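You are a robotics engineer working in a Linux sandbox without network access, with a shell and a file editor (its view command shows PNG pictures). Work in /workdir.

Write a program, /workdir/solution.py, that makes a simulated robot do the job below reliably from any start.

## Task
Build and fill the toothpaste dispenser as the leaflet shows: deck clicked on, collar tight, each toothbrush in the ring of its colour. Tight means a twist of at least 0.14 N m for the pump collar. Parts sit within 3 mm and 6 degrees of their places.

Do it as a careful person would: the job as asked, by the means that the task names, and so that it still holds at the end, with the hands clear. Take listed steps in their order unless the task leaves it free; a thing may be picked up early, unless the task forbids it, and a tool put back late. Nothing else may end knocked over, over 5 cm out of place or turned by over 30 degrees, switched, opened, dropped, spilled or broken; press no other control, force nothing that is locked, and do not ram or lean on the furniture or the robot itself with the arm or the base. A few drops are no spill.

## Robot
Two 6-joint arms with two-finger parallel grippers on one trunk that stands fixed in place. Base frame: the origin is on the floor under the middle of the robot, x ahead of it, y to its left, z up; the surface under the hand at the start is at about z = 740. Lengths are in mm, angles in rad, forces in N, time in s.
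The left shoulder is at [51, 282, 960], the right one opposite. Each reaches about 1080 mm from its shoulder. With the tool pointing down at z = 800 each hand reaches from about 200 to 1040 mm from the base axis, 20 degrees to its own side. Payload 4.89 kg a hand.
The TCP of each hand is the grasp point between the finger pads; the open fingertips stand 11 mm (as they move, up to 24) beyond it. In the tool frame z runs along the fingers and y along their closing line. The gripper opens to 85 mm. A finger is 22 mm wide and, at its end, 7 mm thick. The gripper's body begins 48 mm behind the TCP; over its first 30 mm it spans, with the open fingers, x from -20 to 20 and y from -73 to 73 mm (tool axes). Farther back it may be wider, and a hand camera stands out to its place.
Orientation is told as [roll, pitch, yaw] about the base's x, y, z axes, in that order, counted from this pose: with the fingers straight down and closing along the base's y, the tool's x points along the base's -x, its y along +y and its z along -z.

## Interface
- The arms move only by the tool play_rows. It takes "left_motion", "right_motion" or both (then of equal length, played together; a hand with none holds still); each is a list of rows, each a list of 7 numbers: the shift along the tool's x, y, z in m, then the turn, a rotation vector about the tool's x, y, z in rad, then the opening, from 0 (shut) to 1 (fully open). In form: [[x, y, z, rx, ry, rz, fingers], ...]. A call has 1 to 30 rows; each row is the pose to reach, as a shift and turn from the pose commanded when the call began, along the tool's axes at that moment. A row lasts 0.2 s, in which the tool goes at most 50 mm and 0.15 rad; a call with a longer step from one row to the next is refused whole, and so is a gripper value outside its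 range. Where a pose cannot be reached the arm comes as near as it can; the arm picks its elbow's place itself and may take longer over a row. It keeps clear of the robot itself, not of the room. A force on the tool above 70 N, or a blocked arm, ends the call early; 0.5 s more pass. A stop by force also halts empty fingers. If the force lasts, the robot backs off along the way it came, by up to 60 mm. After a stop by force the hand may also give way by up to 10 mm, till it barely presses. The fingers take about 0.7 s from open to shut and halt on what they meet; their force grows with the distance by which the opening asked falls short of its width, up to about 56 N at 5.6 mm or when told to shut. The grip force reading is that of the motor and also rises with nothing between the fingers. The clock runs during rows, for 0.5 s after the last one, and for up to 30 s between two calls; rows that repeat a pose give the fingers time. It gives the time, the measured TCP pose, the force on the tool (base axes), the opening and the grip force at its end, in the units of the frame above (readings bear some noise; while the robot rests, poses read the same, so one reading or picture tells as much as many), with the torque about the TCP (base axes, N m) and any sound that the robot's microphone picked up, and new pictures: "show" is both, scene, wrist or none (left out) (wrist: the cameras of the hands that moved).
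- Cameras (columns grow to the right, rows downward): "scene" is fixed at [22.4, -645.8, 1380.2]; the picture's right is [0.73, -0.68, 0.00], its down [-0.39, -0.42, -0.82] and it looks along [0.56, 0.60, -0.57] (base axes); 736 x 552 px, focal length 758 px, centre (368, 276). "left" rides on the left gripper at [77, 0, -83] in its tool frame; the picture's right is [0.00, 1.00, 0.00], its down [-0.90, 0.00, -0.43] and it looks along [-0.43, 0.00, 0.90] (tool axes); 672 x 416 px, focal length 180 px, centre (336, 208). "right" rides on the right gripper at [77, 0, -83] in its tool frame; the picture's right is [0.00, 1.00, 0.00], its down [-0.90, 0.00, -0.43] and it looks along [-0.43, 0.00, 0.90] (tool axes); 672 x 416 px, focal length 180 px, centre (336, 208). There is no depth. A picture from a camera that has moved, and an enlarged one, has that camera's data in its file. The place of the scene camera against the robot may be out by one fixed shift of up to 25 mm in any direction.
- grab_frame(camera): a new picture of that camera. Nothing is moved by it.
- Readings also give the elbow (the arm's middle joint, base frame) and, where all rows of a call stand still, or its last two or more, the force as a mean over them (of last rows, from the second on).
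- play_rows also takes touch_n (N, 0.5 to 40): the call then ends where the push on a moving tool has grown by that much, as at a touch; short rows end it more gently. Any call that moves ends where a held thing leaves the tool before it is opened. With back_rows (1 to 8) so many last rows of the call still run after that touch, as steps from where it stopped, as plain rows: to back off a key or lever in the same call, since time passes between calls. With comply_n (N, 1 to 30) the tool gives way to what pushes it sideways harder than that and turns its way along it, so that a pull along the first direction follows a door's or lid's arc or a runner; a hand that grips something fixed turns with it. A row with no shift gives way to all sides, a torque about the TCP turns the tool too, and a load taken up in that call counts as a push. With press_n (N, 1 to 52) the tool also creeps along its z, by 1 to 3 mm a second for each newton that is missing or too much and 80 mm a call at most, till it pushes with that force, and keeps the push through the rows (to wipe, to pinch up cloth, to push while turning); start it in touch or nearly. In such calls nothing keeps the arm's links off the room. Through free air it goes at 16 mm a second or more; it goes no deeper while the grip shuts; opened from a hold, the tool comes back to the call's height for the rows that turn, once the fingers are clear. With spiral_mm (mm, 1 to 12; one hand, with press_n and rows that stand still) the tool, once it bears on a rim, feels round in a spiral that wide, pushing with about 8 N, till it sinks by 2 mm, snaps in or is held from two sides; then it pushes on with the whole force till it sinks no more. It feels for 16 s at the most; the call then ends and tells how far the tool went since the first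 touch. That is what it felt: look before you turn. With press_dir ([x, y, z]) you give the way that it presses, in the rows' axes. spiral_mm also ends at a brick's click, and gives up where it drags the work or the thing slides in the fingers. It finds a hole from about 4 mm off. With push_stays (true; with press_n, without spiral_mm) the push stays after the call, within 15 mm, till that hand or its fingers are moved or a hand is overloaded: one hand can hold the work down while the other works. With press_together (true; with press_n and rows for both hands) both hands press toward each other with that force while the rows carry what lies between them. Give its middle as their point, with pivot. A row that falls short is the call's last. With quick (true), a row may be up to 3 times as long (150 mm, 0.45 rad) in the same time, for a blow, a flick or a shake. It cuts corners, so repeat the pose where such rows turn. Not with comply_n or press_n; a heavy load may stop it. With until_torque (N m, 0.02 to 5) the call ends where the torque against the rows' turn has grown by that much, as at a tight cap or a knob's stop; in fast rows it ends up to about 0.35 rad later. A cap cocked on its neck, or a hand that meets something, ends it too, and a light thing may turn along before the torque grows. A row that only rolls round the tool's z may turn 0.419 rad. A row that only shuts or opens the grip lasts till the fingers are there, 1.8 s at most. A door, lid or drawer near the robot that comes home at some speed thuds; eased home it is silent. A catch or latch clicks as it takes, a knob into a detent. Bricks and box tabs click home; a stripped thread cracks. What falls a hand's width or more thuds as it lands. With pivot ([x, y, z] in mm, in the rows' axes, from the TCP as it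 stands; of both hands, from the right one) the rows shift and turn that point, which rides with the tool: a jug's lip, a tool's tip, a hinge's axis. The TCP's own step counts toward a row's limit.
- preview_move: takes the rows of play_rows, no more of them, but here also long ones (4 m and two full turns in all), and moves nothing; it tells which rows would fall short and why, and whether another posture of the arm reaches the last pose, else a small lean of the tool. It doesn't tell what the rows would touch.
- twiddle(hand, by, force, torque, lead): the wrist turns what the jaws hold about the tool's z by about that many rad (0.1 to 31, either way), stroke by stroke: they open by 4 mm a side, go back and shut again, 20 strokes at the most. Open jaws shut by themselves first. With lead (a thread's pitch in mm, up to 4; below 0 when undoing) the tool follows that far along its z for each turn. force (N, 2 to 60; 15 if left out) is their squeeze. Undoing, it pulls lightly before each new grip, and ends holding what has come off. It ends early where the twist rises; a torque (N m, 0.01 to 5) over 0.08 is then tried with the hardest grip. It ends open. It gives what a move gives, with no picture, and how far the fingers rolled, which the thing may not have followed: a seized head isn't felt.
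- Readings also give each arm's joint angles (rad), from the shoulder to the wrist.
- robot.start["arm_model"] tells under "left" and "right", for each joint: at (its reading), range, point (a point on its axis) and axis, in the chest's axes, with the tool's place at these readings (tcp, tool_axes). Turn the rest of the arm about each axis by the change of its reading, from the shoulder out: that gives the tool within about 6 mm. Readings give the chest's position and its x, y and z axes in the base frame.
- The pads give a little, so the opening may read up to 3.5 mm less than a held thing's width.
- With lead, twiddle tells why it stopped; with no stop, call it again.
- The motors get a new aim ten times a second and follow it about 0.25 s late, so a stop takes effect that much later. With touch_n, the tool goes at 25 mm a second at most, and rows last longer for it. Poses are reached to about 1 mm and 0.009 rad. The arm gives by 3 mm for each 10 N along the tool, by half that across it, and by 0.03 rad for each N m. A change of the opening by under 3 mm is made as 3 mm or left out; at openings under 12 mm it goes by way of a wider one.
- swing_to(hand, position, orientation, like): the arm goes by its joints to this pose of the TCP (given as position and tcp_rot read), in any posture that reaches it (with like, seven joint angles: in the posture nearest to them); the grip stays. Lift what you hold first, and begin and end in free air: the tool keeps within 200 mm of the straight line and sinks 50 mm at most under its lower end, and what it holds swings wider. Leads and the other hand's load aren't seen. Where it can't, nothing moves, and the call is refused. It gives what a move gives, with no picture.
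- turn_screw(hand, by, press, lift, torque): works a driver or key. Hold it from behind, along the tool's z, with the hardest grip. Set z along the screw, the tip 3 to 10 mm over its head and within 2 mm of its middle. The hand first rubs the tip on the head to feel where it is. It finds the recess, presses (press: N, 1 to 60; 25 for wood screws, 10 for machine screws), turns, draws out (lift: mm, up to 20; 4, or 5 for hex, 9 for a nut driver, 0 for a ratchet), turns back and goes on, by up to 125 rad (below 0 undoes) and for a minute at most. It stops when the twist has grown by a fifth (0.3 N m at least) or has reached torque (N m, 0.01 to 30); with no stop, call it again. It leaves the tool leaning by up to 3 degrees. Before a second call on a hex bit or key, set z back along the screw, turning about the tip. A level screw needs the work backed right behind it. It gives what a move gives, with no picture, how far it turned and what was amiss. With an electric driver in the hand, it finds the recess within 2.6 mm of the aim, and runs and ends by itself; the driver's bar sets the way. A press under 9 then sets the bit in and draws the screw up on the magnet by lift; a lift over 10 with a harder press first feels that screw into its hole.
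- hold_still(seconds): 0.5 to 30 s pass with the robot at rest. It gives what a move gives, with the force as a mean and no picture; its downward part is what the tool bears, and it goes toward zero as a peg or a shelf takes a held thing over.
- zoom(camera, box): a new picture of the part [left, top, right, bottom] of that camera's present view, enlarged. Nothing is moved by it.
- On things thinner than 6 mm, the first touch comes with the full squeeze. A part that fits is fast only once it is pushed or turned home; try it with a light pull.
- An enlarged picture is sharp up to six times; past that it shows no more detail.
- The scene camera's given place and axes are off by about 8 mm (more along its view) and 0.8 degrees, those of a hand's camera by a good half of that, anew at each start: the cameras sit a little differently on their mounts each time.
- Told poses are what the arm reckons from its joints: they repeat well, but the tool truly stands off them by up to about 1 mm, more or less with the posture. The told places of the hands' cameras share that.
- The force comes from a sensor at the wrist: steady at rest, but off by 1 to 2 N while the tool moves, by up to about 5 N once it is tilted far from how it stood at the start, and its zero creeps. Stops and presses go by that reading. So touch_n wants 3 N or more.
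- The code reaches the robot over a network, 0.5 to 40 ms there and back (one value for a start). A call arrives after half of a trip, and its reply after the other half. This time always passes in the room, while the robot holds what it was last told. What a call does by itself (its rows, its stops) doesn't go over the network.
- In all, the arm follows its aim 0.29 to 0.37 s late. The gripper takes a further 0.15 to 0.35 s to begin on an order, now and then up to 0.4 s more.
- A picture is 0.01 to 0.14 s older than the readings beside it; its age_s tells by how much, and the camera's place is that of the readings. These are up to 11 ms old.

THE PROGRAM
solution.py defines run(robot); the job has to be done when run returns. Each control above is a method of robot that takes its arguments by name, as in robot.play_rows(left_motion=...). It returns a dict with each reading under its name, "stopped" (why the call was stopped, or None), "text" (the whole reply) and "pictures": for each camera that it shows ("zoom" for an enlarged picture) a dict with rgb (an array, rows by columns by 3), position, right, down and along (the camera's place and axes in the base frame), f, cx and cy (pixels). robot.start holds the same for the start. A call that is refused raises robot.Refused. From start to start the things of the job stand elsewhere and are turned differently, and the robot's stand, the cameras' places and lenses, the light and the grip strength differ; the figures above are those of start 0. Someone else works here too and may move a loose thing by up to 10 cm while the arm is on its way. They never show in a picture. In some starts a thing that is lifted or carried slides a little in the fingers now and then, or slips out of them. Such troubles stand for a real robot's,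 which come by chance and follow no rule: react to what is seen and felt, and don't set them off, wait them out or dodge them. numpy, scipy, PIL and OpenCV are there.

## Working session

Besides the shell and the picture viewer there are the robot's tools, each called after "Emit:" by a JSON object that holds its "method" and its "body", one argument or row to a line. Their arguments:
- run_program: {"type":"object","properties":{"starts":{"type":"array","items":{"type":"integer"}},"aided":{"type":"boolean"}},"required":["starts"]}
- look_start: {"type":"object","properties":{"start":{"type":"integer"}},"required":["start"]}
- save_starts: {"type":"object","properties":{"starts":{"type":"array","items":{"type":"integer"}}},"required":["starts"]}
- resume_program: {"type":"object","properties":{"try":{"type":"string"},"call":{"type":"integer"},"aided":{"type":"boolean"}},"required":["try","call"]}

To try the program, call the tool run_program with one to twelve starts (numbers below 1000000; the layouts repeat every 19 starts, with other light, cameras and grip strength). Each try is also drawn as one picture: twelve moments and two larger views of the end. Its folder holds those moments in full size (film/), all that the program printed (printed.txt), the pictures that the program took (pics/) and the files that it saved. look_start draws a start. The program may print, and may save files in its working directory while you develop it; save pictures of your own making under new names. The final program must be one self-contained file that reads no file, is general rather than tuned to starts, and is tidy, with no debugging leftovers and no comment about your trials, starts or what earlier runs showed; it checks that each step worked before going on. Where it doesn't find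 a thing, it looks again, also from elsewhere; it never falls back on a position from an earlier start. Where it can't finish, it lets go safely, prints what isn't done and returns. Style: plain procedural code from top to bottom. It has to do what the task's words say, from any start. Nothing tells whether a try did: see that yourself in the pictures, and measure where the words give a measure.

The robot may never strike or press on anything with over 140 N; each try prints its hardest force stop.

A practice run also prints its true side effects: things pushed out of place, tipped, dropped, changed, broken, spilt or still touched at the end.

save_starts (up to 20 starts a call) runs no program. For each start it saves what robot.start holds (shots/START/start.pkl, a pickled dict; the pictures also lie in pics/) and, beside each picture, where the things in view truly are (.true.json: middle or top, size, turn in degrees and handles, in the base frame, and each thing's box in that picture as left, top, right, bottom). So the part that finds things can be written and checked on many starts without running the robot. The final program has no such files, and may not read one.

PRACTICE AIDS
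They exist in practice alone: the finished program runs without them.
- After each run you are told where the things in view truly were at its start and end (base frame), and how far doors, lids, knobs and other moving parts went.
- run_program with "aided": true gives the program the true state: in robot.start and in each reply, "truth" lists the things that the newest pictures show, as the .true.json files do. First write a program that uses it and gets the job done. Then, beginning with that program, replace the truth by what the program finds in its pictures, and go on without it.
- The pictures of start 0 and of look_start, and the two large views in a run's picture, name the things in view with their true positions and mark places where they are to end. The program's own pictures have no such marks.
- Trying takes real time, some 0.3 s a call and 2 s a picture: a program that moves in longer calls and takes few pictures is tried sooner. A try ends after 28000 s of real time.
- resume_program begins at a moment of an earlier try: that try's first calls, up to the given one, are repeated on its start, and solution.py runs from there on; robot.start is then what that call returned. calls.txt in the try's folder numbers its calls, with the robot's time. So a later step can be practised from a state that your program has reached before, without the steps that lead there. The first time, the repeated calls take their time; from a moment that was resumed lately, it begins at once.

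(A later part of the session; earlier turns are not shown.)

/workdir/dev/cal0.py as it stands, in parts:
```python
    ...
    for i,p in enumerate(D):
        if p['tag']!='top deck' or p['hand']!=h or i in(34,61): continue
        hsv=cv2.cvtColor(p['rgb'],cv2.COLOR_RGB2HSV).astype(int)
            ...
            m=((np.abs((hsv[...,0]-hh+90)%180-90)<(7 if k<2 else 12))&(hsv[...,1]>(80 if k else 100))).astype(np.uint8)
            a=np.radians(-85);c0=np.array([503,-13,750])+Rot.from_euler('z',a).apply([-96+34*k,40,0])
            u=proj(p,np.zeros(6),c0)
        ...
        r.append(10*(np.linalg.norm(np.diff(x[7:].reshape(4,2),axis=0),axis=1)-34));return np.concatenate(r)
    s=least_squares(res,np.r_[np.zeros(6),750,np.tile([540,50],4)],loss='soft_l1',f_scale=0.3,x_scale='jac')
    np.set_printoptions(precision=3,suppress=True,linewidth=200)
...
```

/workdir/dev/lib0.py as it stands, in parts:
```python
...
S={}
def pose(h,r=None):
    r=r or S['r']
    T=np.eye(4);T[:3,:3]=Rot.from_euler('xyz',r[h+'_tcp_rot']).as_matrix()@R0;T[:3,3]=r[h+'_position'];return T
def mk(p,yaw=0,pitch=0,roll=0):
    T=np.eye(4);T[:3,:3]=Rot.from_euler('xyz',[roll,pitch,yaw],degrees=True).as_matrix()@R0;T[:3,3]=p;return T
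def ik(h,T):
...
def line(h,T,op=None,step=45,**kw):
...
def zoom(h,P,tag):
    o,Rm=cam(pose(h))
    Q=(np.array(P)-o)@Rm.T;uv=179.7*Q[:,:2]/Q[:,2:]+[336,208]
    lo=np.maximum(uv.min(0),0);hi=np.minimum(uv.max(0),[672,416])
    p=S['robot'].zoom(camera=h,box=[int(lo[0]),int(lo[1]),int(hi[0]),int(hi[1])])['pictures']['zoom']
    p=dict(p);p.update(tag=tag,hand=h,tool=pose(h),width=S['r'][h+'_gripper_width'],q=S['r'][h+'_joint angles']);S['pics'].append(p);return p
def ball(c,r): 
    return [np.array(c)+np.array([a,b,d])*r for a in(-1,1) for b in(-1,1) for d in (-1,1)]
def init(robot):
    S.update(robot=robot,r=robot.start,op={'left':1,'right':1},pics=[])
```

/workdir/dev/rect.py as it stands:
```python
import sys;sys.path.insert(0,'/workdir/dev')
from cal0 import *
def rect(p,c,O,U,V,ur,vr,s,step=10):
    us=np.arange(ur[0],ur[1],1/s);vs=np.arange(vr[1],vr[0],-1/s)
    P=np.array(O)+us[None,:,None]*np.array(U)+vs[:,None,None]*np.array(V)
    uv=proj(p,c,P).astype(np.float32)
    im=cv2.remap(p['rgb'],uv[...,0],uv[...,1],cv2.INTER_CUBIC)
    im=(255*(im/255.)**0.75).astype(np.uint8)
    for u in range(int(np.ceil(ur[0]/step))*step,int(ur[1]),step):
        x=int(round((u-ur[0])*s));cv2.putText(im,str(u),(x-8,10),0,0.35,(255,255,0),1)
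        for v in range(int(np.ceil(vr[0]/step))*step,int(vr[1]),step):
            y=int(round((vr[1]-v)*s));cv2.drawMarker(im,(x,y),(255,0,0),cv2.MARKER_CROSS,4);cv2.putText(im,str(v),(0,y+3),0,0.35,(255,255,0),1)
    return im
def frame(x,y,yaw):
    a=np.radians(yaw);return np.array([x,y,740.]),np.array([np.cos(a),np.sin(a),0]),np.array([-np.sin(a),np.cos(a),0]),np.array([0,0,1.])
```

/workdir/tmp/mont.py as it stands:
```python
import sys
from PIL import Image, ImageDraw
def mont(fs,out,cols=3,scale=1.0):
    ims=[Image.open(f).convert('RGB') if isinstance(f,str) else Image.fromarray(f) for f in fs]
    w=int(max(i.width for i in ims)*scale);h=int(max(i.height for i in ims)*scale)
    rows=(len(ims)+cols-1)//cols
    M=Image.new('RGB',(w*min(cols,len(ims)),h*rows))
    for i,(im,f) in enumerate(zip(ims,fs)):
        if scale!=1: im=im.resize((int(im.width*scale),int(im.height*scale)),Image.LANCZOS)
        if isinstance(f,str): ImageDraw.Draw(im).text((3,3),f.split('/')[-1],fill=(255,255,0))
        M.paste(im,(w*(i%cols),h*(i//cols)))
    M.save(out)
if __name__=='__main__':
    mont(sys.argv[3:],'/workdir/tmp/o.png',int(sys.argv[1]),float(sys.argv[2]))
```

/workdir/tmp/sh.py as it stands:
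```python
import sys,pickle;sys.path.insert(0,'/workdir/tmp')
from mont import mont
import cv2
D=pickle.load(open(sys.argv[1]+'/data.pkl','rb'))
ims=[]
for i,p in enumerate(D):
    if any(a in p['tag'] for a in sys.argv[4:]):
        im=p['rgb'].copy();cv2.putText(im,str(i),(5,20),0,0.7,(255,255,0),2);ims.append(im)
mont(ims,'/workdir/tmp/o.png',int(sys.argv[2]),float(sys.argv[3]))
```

View /workdir/tmp/o.png

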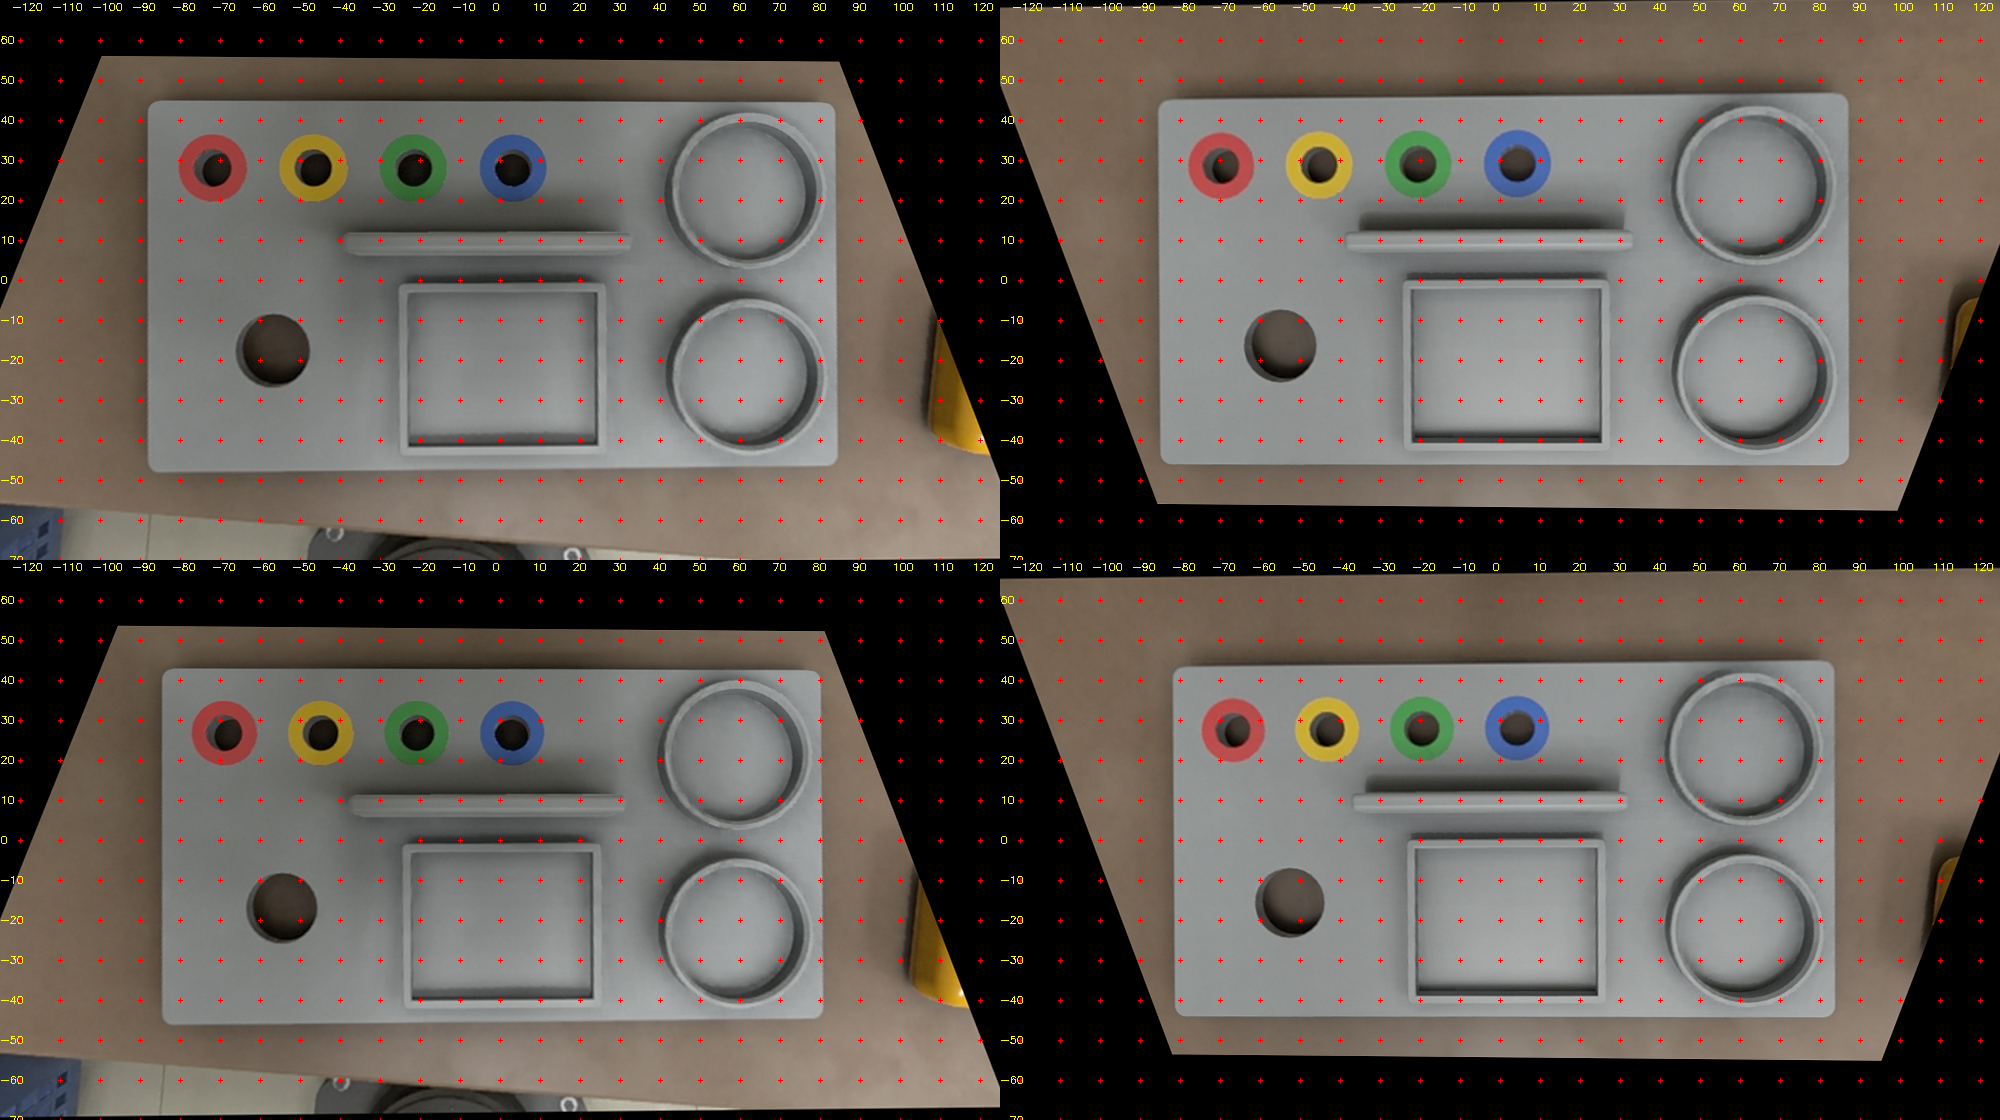

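```bash
cd /workdir; sed -i 's/np.tile(\[540,50\],4)/534,87,537,53,540,19,543,-15/' dev/cal0.py; python3 dev/cal0.py | grep -E "left|right"
cat > tmp/r1.py <<'E'
import sys;sys.path[:0]=['/workdir/dev','/workdir/tmp']
from rect import *
from mont import mont
D=pickle.load(open('runs/006_start1/data.pkl','rb'));C=pickle.load(open('dev/cal006.pkl','rb'))
O,X,Y,Z=frame(503,-13,-85)
ims=[rect(D[i],C[D[i]['hand']],O+Z*z,X,Y,(-125,125),(-70,70),4) for i,z in ((59,12),(62,18))]
O,X,Y,Z=frame(678,-99,-87)
ims+=[rect(D[i],C[D[i]['hand']],O+Z*z,X,Y,(-125,125),(-70,70),4) for i,z in ((42,62),(44,62),(42,14),(44,14))]
mont(ims,'tmp/o.png',2)
E
python3 tmp/r1.py
```

```text
left 16 [ -7.017  -3.992  16.241  -0.002   0.      0.002 752.235 533.947  86.927 536.856  53.052 539.852  19.184 542.791 -14.689] 0.05214064283412333 [34. 34. 34.]
right 16 [ -3.011  -1.458  -4.176   0.004  -0.006   0.007 752.411 535.215  85.893 538.152  52.02  541.164  18.154 544.137 -15.716] 0.04233524435249595 [34. 34. 34.]
```

View /workdir/tmp/o.png

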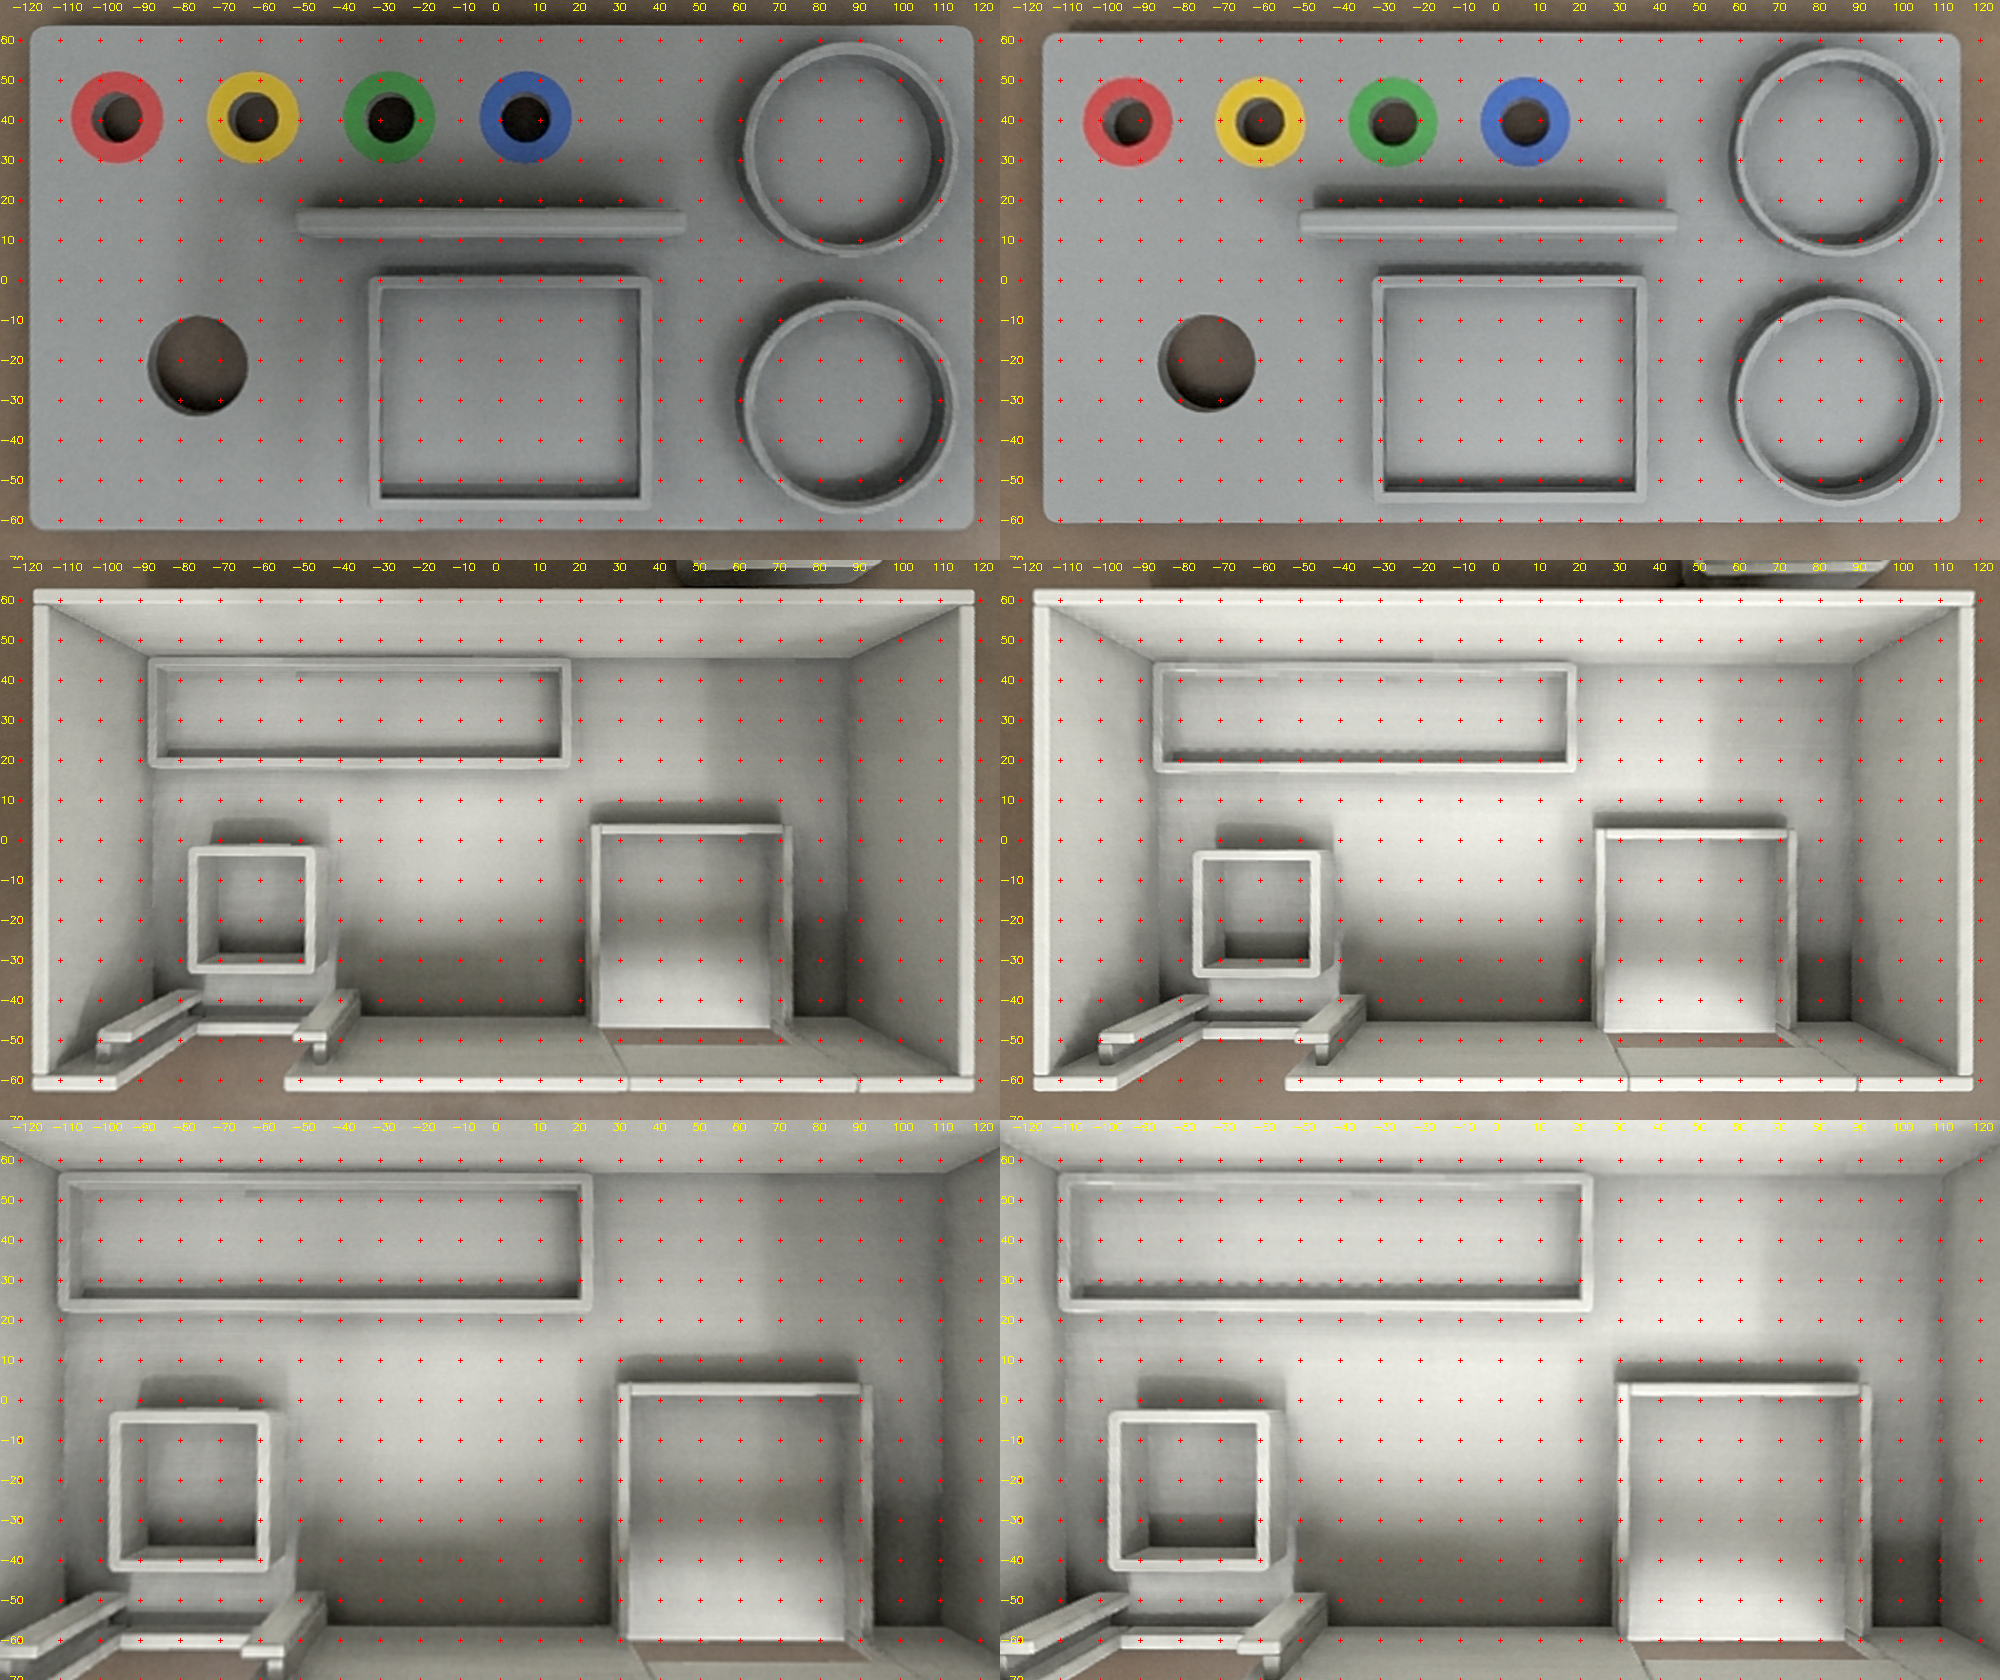

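```bash
cd /workdir; cat > solution.py <<'E'
import sys; sys.path.insert(0,'/workdir/dev')
from lib0 import *
def run(robot):
    init(robot)
    tr={t['name']:t for t in robot.start['truth']}
    def go(h,T,safe):
        A=pose(h);A[2,3]=max(A[2,3],safe);line(h,A)
        B=T.copy();B[2,3]=max(B[2,3],safe);line(h,B);return line(h,T)
    def view(h,c,yaw,pitch,off,d,safe):
        T=mk([0,0,0],yaw,pitch)
        ray=np.array([-np.sin(np.radians(off)),0,np.cos(np.radians(off))])
        T[:3,3]=c-T[:3,:3]@(np.array([77,0,-84])+d*ray)
        q=ik(h,T)
        if q is None or abs(q[6])>2.9: return False
        go(h,T,safe);return True
    sc=robot.start['pictures']['scene']
    def szoom(c,r,tag,h):
        Q=(np.array(ball(c,r))-sc['position'])@np.array([sc['right'],sc['down'],sc['along']]).T
        uv=sc['f']*Q[:,:2]/Q[:,2:]+[368,276];lo=np.maximum(uv.min(0),0);hi=np.minimum(uv.max(0),[736,552])
        p=dict(robot.zoom(camera='scene',box=[int(lo[0]),int(lo[1]),int(hi[0]),int(hi[1])])['pictures']['zoom'])
        p.update(tag=tag,hand='scene',tool=pose(h),width=S['r'][h+'_gripper_width'],q=S['r'][h+'_joint angles']);S['pics'].append(p)
    def calib(h):
        c=np.array(tr['top deck']['centre'])
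        for yaw,pitch,off,d in((-90,0,0,260),(0,0,0,170),(0,-20,25,300),(90,0,10,200),(140,0,0,280)):
            if view(h,c,yaw,pitch,off,d,970): zoom(h,[c+[a*75,b*125,0] for a in(-1,1) for b in(-1,1)],'top deck')
    line('right',mk([450,-600,1050]))
    calib('left')
    c=np.array([650,425,760])
    for yaw,pitch,off,d in((-70,-20,25,260),(0,0,0,220),(20,-20,25,260),(110,-20,25,260)):
        if view('left',c,yaw,pitch,off,d,900): zoom('left',ball(c,60),'block')
    c=np.array([521,490,753])
    for yaw,pitch,off,d in((82,0,0,200),(82,-20,25,260),(-8,0,0,200),(-8,-40,25,230),(-98,-20,25,260)):
        if view('left',c,yaw,pitch,off,d,900): zoom('left',[c+[a*40,b*95,0] for a in(-1,1) for b in(-1,1)],'tube')
    for yaw in (-42,48):
        go('left',mk([480,370,830],yaw),900)
        for op in (1,0.45,0.07):
            line('left',pose('left'),op);S['r']=robot.hold_still(seconds=1)
            szoom([480,370,900],70,'grip','left')
    for op in (1,0.75,0.5,0.25,0.07):
        line('left',mk([480,370,775],0),op);S['r']=robot.hold_still(seconds=1)
        zoom('left',[(pose('left')@[a*12,b*(op*42+15),z,1])[:3] for a in(-1,1) for b in(-1,1) for z in(-15,30)],'fingers')
        r=line('left',mk([480,370,745],0),step=1.5,touch_n=4)
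        print(op,r['left_gripper_width'],r['left_position'],r['left_contact_force'],r['t'])
        S['r']=r=robot.hold_still(seconds=1)
        print(op,r['left_gripper_width'],r['left_position'],r['left_contact_force'],r['t'])
        line('left',mk([480,370,775],0))
    go('left',mk([450,600,1050]),1000)
    calib('right')
    c=np.array(tr['blue toothbrush']['centre'])
    for yaw,pitch,off,d in((-30,-40,25,300),(9,-50,25,260),(50,-40,25,300),(9,0,0,260),(-81,-25,25,330)):
        if view('right',c,yaw,pitch,off,d,1000):
            zoom('right',ball(c,100),'brushes')
            zoom('right',ball(np.array(tr['yellow toothbrush']['centre'])+[0,0,60],40),'head')
            zoom('right',ball(np.array(tr['yellow toothbrush']['centre'])+[0,0,-10],50),'shaft')
    r=robot.grab_frame(camera='scene');print([t for t in r['truth'] if t['name'] not in tr])
    pickle.dump(S['pics'],open('data.pkl','wb'))
    print(' '*3000)
E
```

```text
(no output)
```

Emit:
{"method": "run_program", "body": {
  "starts": [7],
  "aided": true
}}

```text
start 7: the program ran to its end; ended at 215 s after 169 calls; force stops 0; side effects: none; picture: runs/007_start7/film.png
truly, at the start (base frame, mm): dispenser case middle [757.0, 11.0, 771.0], turned -112.0 degrees; brush rest middle [811.0, 406.0, 767.0], turned 144.0 degrees; paste pump middle [615.0, 252.0, 781.0], turned 48.0 degrees; push paddle middle [610.0, 425.0, 772.0], turned -90.0 degrees; floss drawer middle [512.0, 249.0, 755.0], turned -26.0 degrees; mint toothpaste middle [521.0, 490.0, 753.0], turned 172.0 degrees; red toothbrush middle [779.0, -265.0, 837.0], turned -81.0 degrees; yellow toothbrush middle [764.0, -176.0, 837.0], turned -81.0 degrees; green toothbrush middle [786.0, -309.0, 837.0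], turned -81.0 degrees; blue toothbrush middle [772.0, -220.0, 837.0], turned -81.0 degrees; small beaker middle [917.0, -400.0, 779.0], turned 161.0 degrees; small beaker middle [920.0, -275.0, 779.0], turned 178.0 degrees; soap holder middle [563.0, -368.0, 748.0], turned -90.0 degrees; amber soap middle [569.0, -261.0, 752.0], turned -168.0 degrees; top deck middle [556.0, 39.0, 756.0], turned -87.0 degrees; pump collar middle [817.0, 231.0, 748.0], turned 152.0 degrees
truly, at the end (base frame, mm): dispenser case middle [757.0, 11.0, 771.0], turned -112.0 degrees; brush rest middle [811.0, 406.0, 767.0], turned 144.0 degrees; paste pump middle [615.0, 252.0, 781.0], turned 48.0 degrees; push paddle middle [610.0, 425.0, 772.0], turned -90.0 degrees; floss drawer middle [512.0, 249.0, 755.0], turned -26.0 degrees; mint toothpaste middle [521.0, 490.0, 753.0], turned 172.0 degrees; red toothbrush middle [779.0, -265.0, 837.0], turned -81.0 degrees; yellow toothbrush middle [764.0, -176.0, 837.0], turned -81.0 degrees; green toothbrush middle [786.0, -309.0, 837.0], turned -81.0 degrees; blue toothbrush middle [772.0, -220.0, 837.0], turned -81.0 degrees; small beaker middle [917.0, -400.0, 779.0], turned 161.0 degrees; small beaker middle [920.0, -275.0, 779.0], turned 178.0 degrees; soap holder middle [563.0, -368.0, 748.0], turned -90.0 degrees; amber soap middle [569.0, -261.0, 752.0], turned -168.0 degrees; top deck middle [556.0, 39.0, 756.0], turned -87.0 degrees; pump collar middle [817.0, 231.0, 748.0], turned 152.0 degrees
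```

```bash
cd /workdir; cut -c1-500 runs/007_start7/printed.txt; python3 tmp/sh.py runs/007_start7 5 0.6 brushes head shaft fingers
```

```text
STOP stopped in row 19 (left hand): the force on the tool changed by as much as was asked; the commanded pose now lies on the row's line, as far along as the tool got
1 85.1 [480.0, 369.4, 751.0] [0.6, 0.1, 0.3] 115.0
1 85.1 [479.9, 369.4, 751.0] [0.1, 0.3, -0.3] 116.6
STOP stopped in row 14 (left hand): the force on the tool changed by as much as was asked; the commanded pose now lies on the row's line, as far along as the tool got
0.75 64.5 [480.5, 369.6, 758.1] [-0.1, 0.0, 0.5] 124.1
0.75 64.5 [480.5, 369.6, 758.1] [0.0, 0.2, 0.2] 125.6
STOP stopped in row 11 (left hand): the force on the tool changed by as much as was asked; the commanded pose now lies on the row's line, as far along as the tool got
0.5 42.5 [480.1, 369.8, 762.5] [0.1, -0.3, -0.3] 131.9
0.5 42.5 [480.1, 369.7, 762.5] [0.1, -0.1, -0.2] 133.4
STOP stopped in row 10 (left hand): the force on the tool changed by as much as was asked; the commanded pose now lies on the row's line, as far along as the tool got
0.25 21.1 [479.8, 369.5, 764.4] [0.1, 0.1, 0.1] 140.1
0.25 21.1 [479.9, 369.6, 764.4] [0.2, 0.2, 0.1] 141.7
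STOP stopped in row 10 (left hand): the force on the tool changed by as much as was asked; the commanded pose now lies on the row's line, as far along as the tool got
0.07 6.8 [480.1, 370.1, 764.5] [0.3, -0.4, -0.1] 148.4
0.07 6.8 [480.2, 370.1, 764.5] [0.0, -0.3, -0.3] 149.9
[]
                                                                                                                                                                                                                                                                                                                                                                                                                                                                                                                    
```

View /workdir/tmp/o.png

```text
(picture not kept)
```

```bash
cd /workdir; sed -e 's/006_start1/007_start7/; s/cal006/cal007/; s/or i in(34,61)//; s/radians(-85)/radians(-87)/; s/503,-13,750/556,39,752/; s/534,87,537,53,540,19,543,-15/591,137,593,103,594,69,596,35/' dev/cal0.py > tmp/cal7.py; python3 tmp/cal7.py
cat > tmp/r2.py <<'E'
import sys;sys.path[:0]=['/workdir/dev','/workdir/tmp']
from rect import *
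from mont import mont
D=pickle.load(open('runs/007_start7/data.pkl','rb'));C=pickle.load(open('dev/cal007.pkl','rb'))
print([(i,p['tag']) for i,p in enumerate(D)])
ims=[]
for i in (14,15,16,19):
    p=D[i];T=p['tool']
    ims.append(rect(p,np.zeros(6),T[:3,3],T[:3,1] if i<17 else T[:3,0],-T[:3,2],(-110,130),(-40,170),2.6,20))
O,X,Y,Z=frame(764,-176,-81)
ims.append(rect(D[34],C['right'],O,X,Z,(-30,90),(80,200),4.5))
ims.append(rect(D[35],C['right'],O,X,Z,(-30,90),(10,130),4.5))
mont(ims,'tmp/o.png',3)
E
python3 tmp/r2.py
```

```text
left 20 [ -3.014   1.818  -2.037  -0.009  -0.006   0.001 756.523 592.223 137.444 593.791 103.482 595.503  69.53  597.054  35.568] 0.2810387641686728 [33.998 33.995 33.997]
[ 0.09 -0.07  0.04  0.   -0.09  0.06 -0.12  0.09  0.03 -0.03  0.06 -0.04 -0.17 -0.01 -0.14  0.02 -0.71 -0.02 -0.86 -0.09  0.87  0.03  0.96  0.06  0.14  0.13  0.16  0.05  0.01  0.2   0.03  0.32  0.04
 -0.28  0.06 -0.2  -0.07 -0.09 -0.1  -0.08 -0.02 -0.05 -0.03]
right 20 [  0.818   3.826  -5.333   0.001  -0.001   0.009 755.101 590.717 137.239 592.401 103.28  594.199  69.328 595.898  35.373] 0.2564813371770957 [34.    33.999 33.998]
[ 0.21  0.08  0.2   0.07  0.03  0.09  0.05  0.07  0.03 -0.12  0.05 -0.14 -0.12 -0.14 -0.14 -0.13 -0.77 -0.06 -0.75 -0.09  0.82 -0.08  0.8   0.09  0.08  0.16  0.06  0.09 -0.11  0.01 -0.11  0.1   0.
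 -0.01  0.   -0.05 -0.1   0.01 -0.12  0.04  0.   -0.01 -0.02]
[(0, 'top deck'), (1, 'top deck'), (2, 'top deck'), (3, 'top deck'), (4, 'top deck'), (5, 'block'), (6, 'block'), (7, 'block'), (8, 'block'), (9, 'tube'), (10, 'tube'), (11, 'tube'), (12, 'tube'), (13, 'tube'), (14, 'grip'), (15, 'grip'), (16, 'grip'), (17, 'grip'), (18, 'grip'), (19, 'grip'), (20, 'fingers'), (21, 'fingers'), (22, 'fingers'), (23, 'fingers'), (24, 'fingers'), (25, 'top deck'), (26, 'top deck'), (27, 'top deck'), (28, 'top deck'), (29, 'top deck'), (30, 'brushes'), (31, 'head'), (32, 'shaft'), (33, 'brushes'), (34, 'head'), (35, 'shaft'), (36, 'brushes'), (37, 'head'), (38, 'shaft'), (39, 'brushes'), (40, 'head'), (41, 'shaft'), (42, 'brushes'), (43, 'head'), (44, 'shaft')]
```

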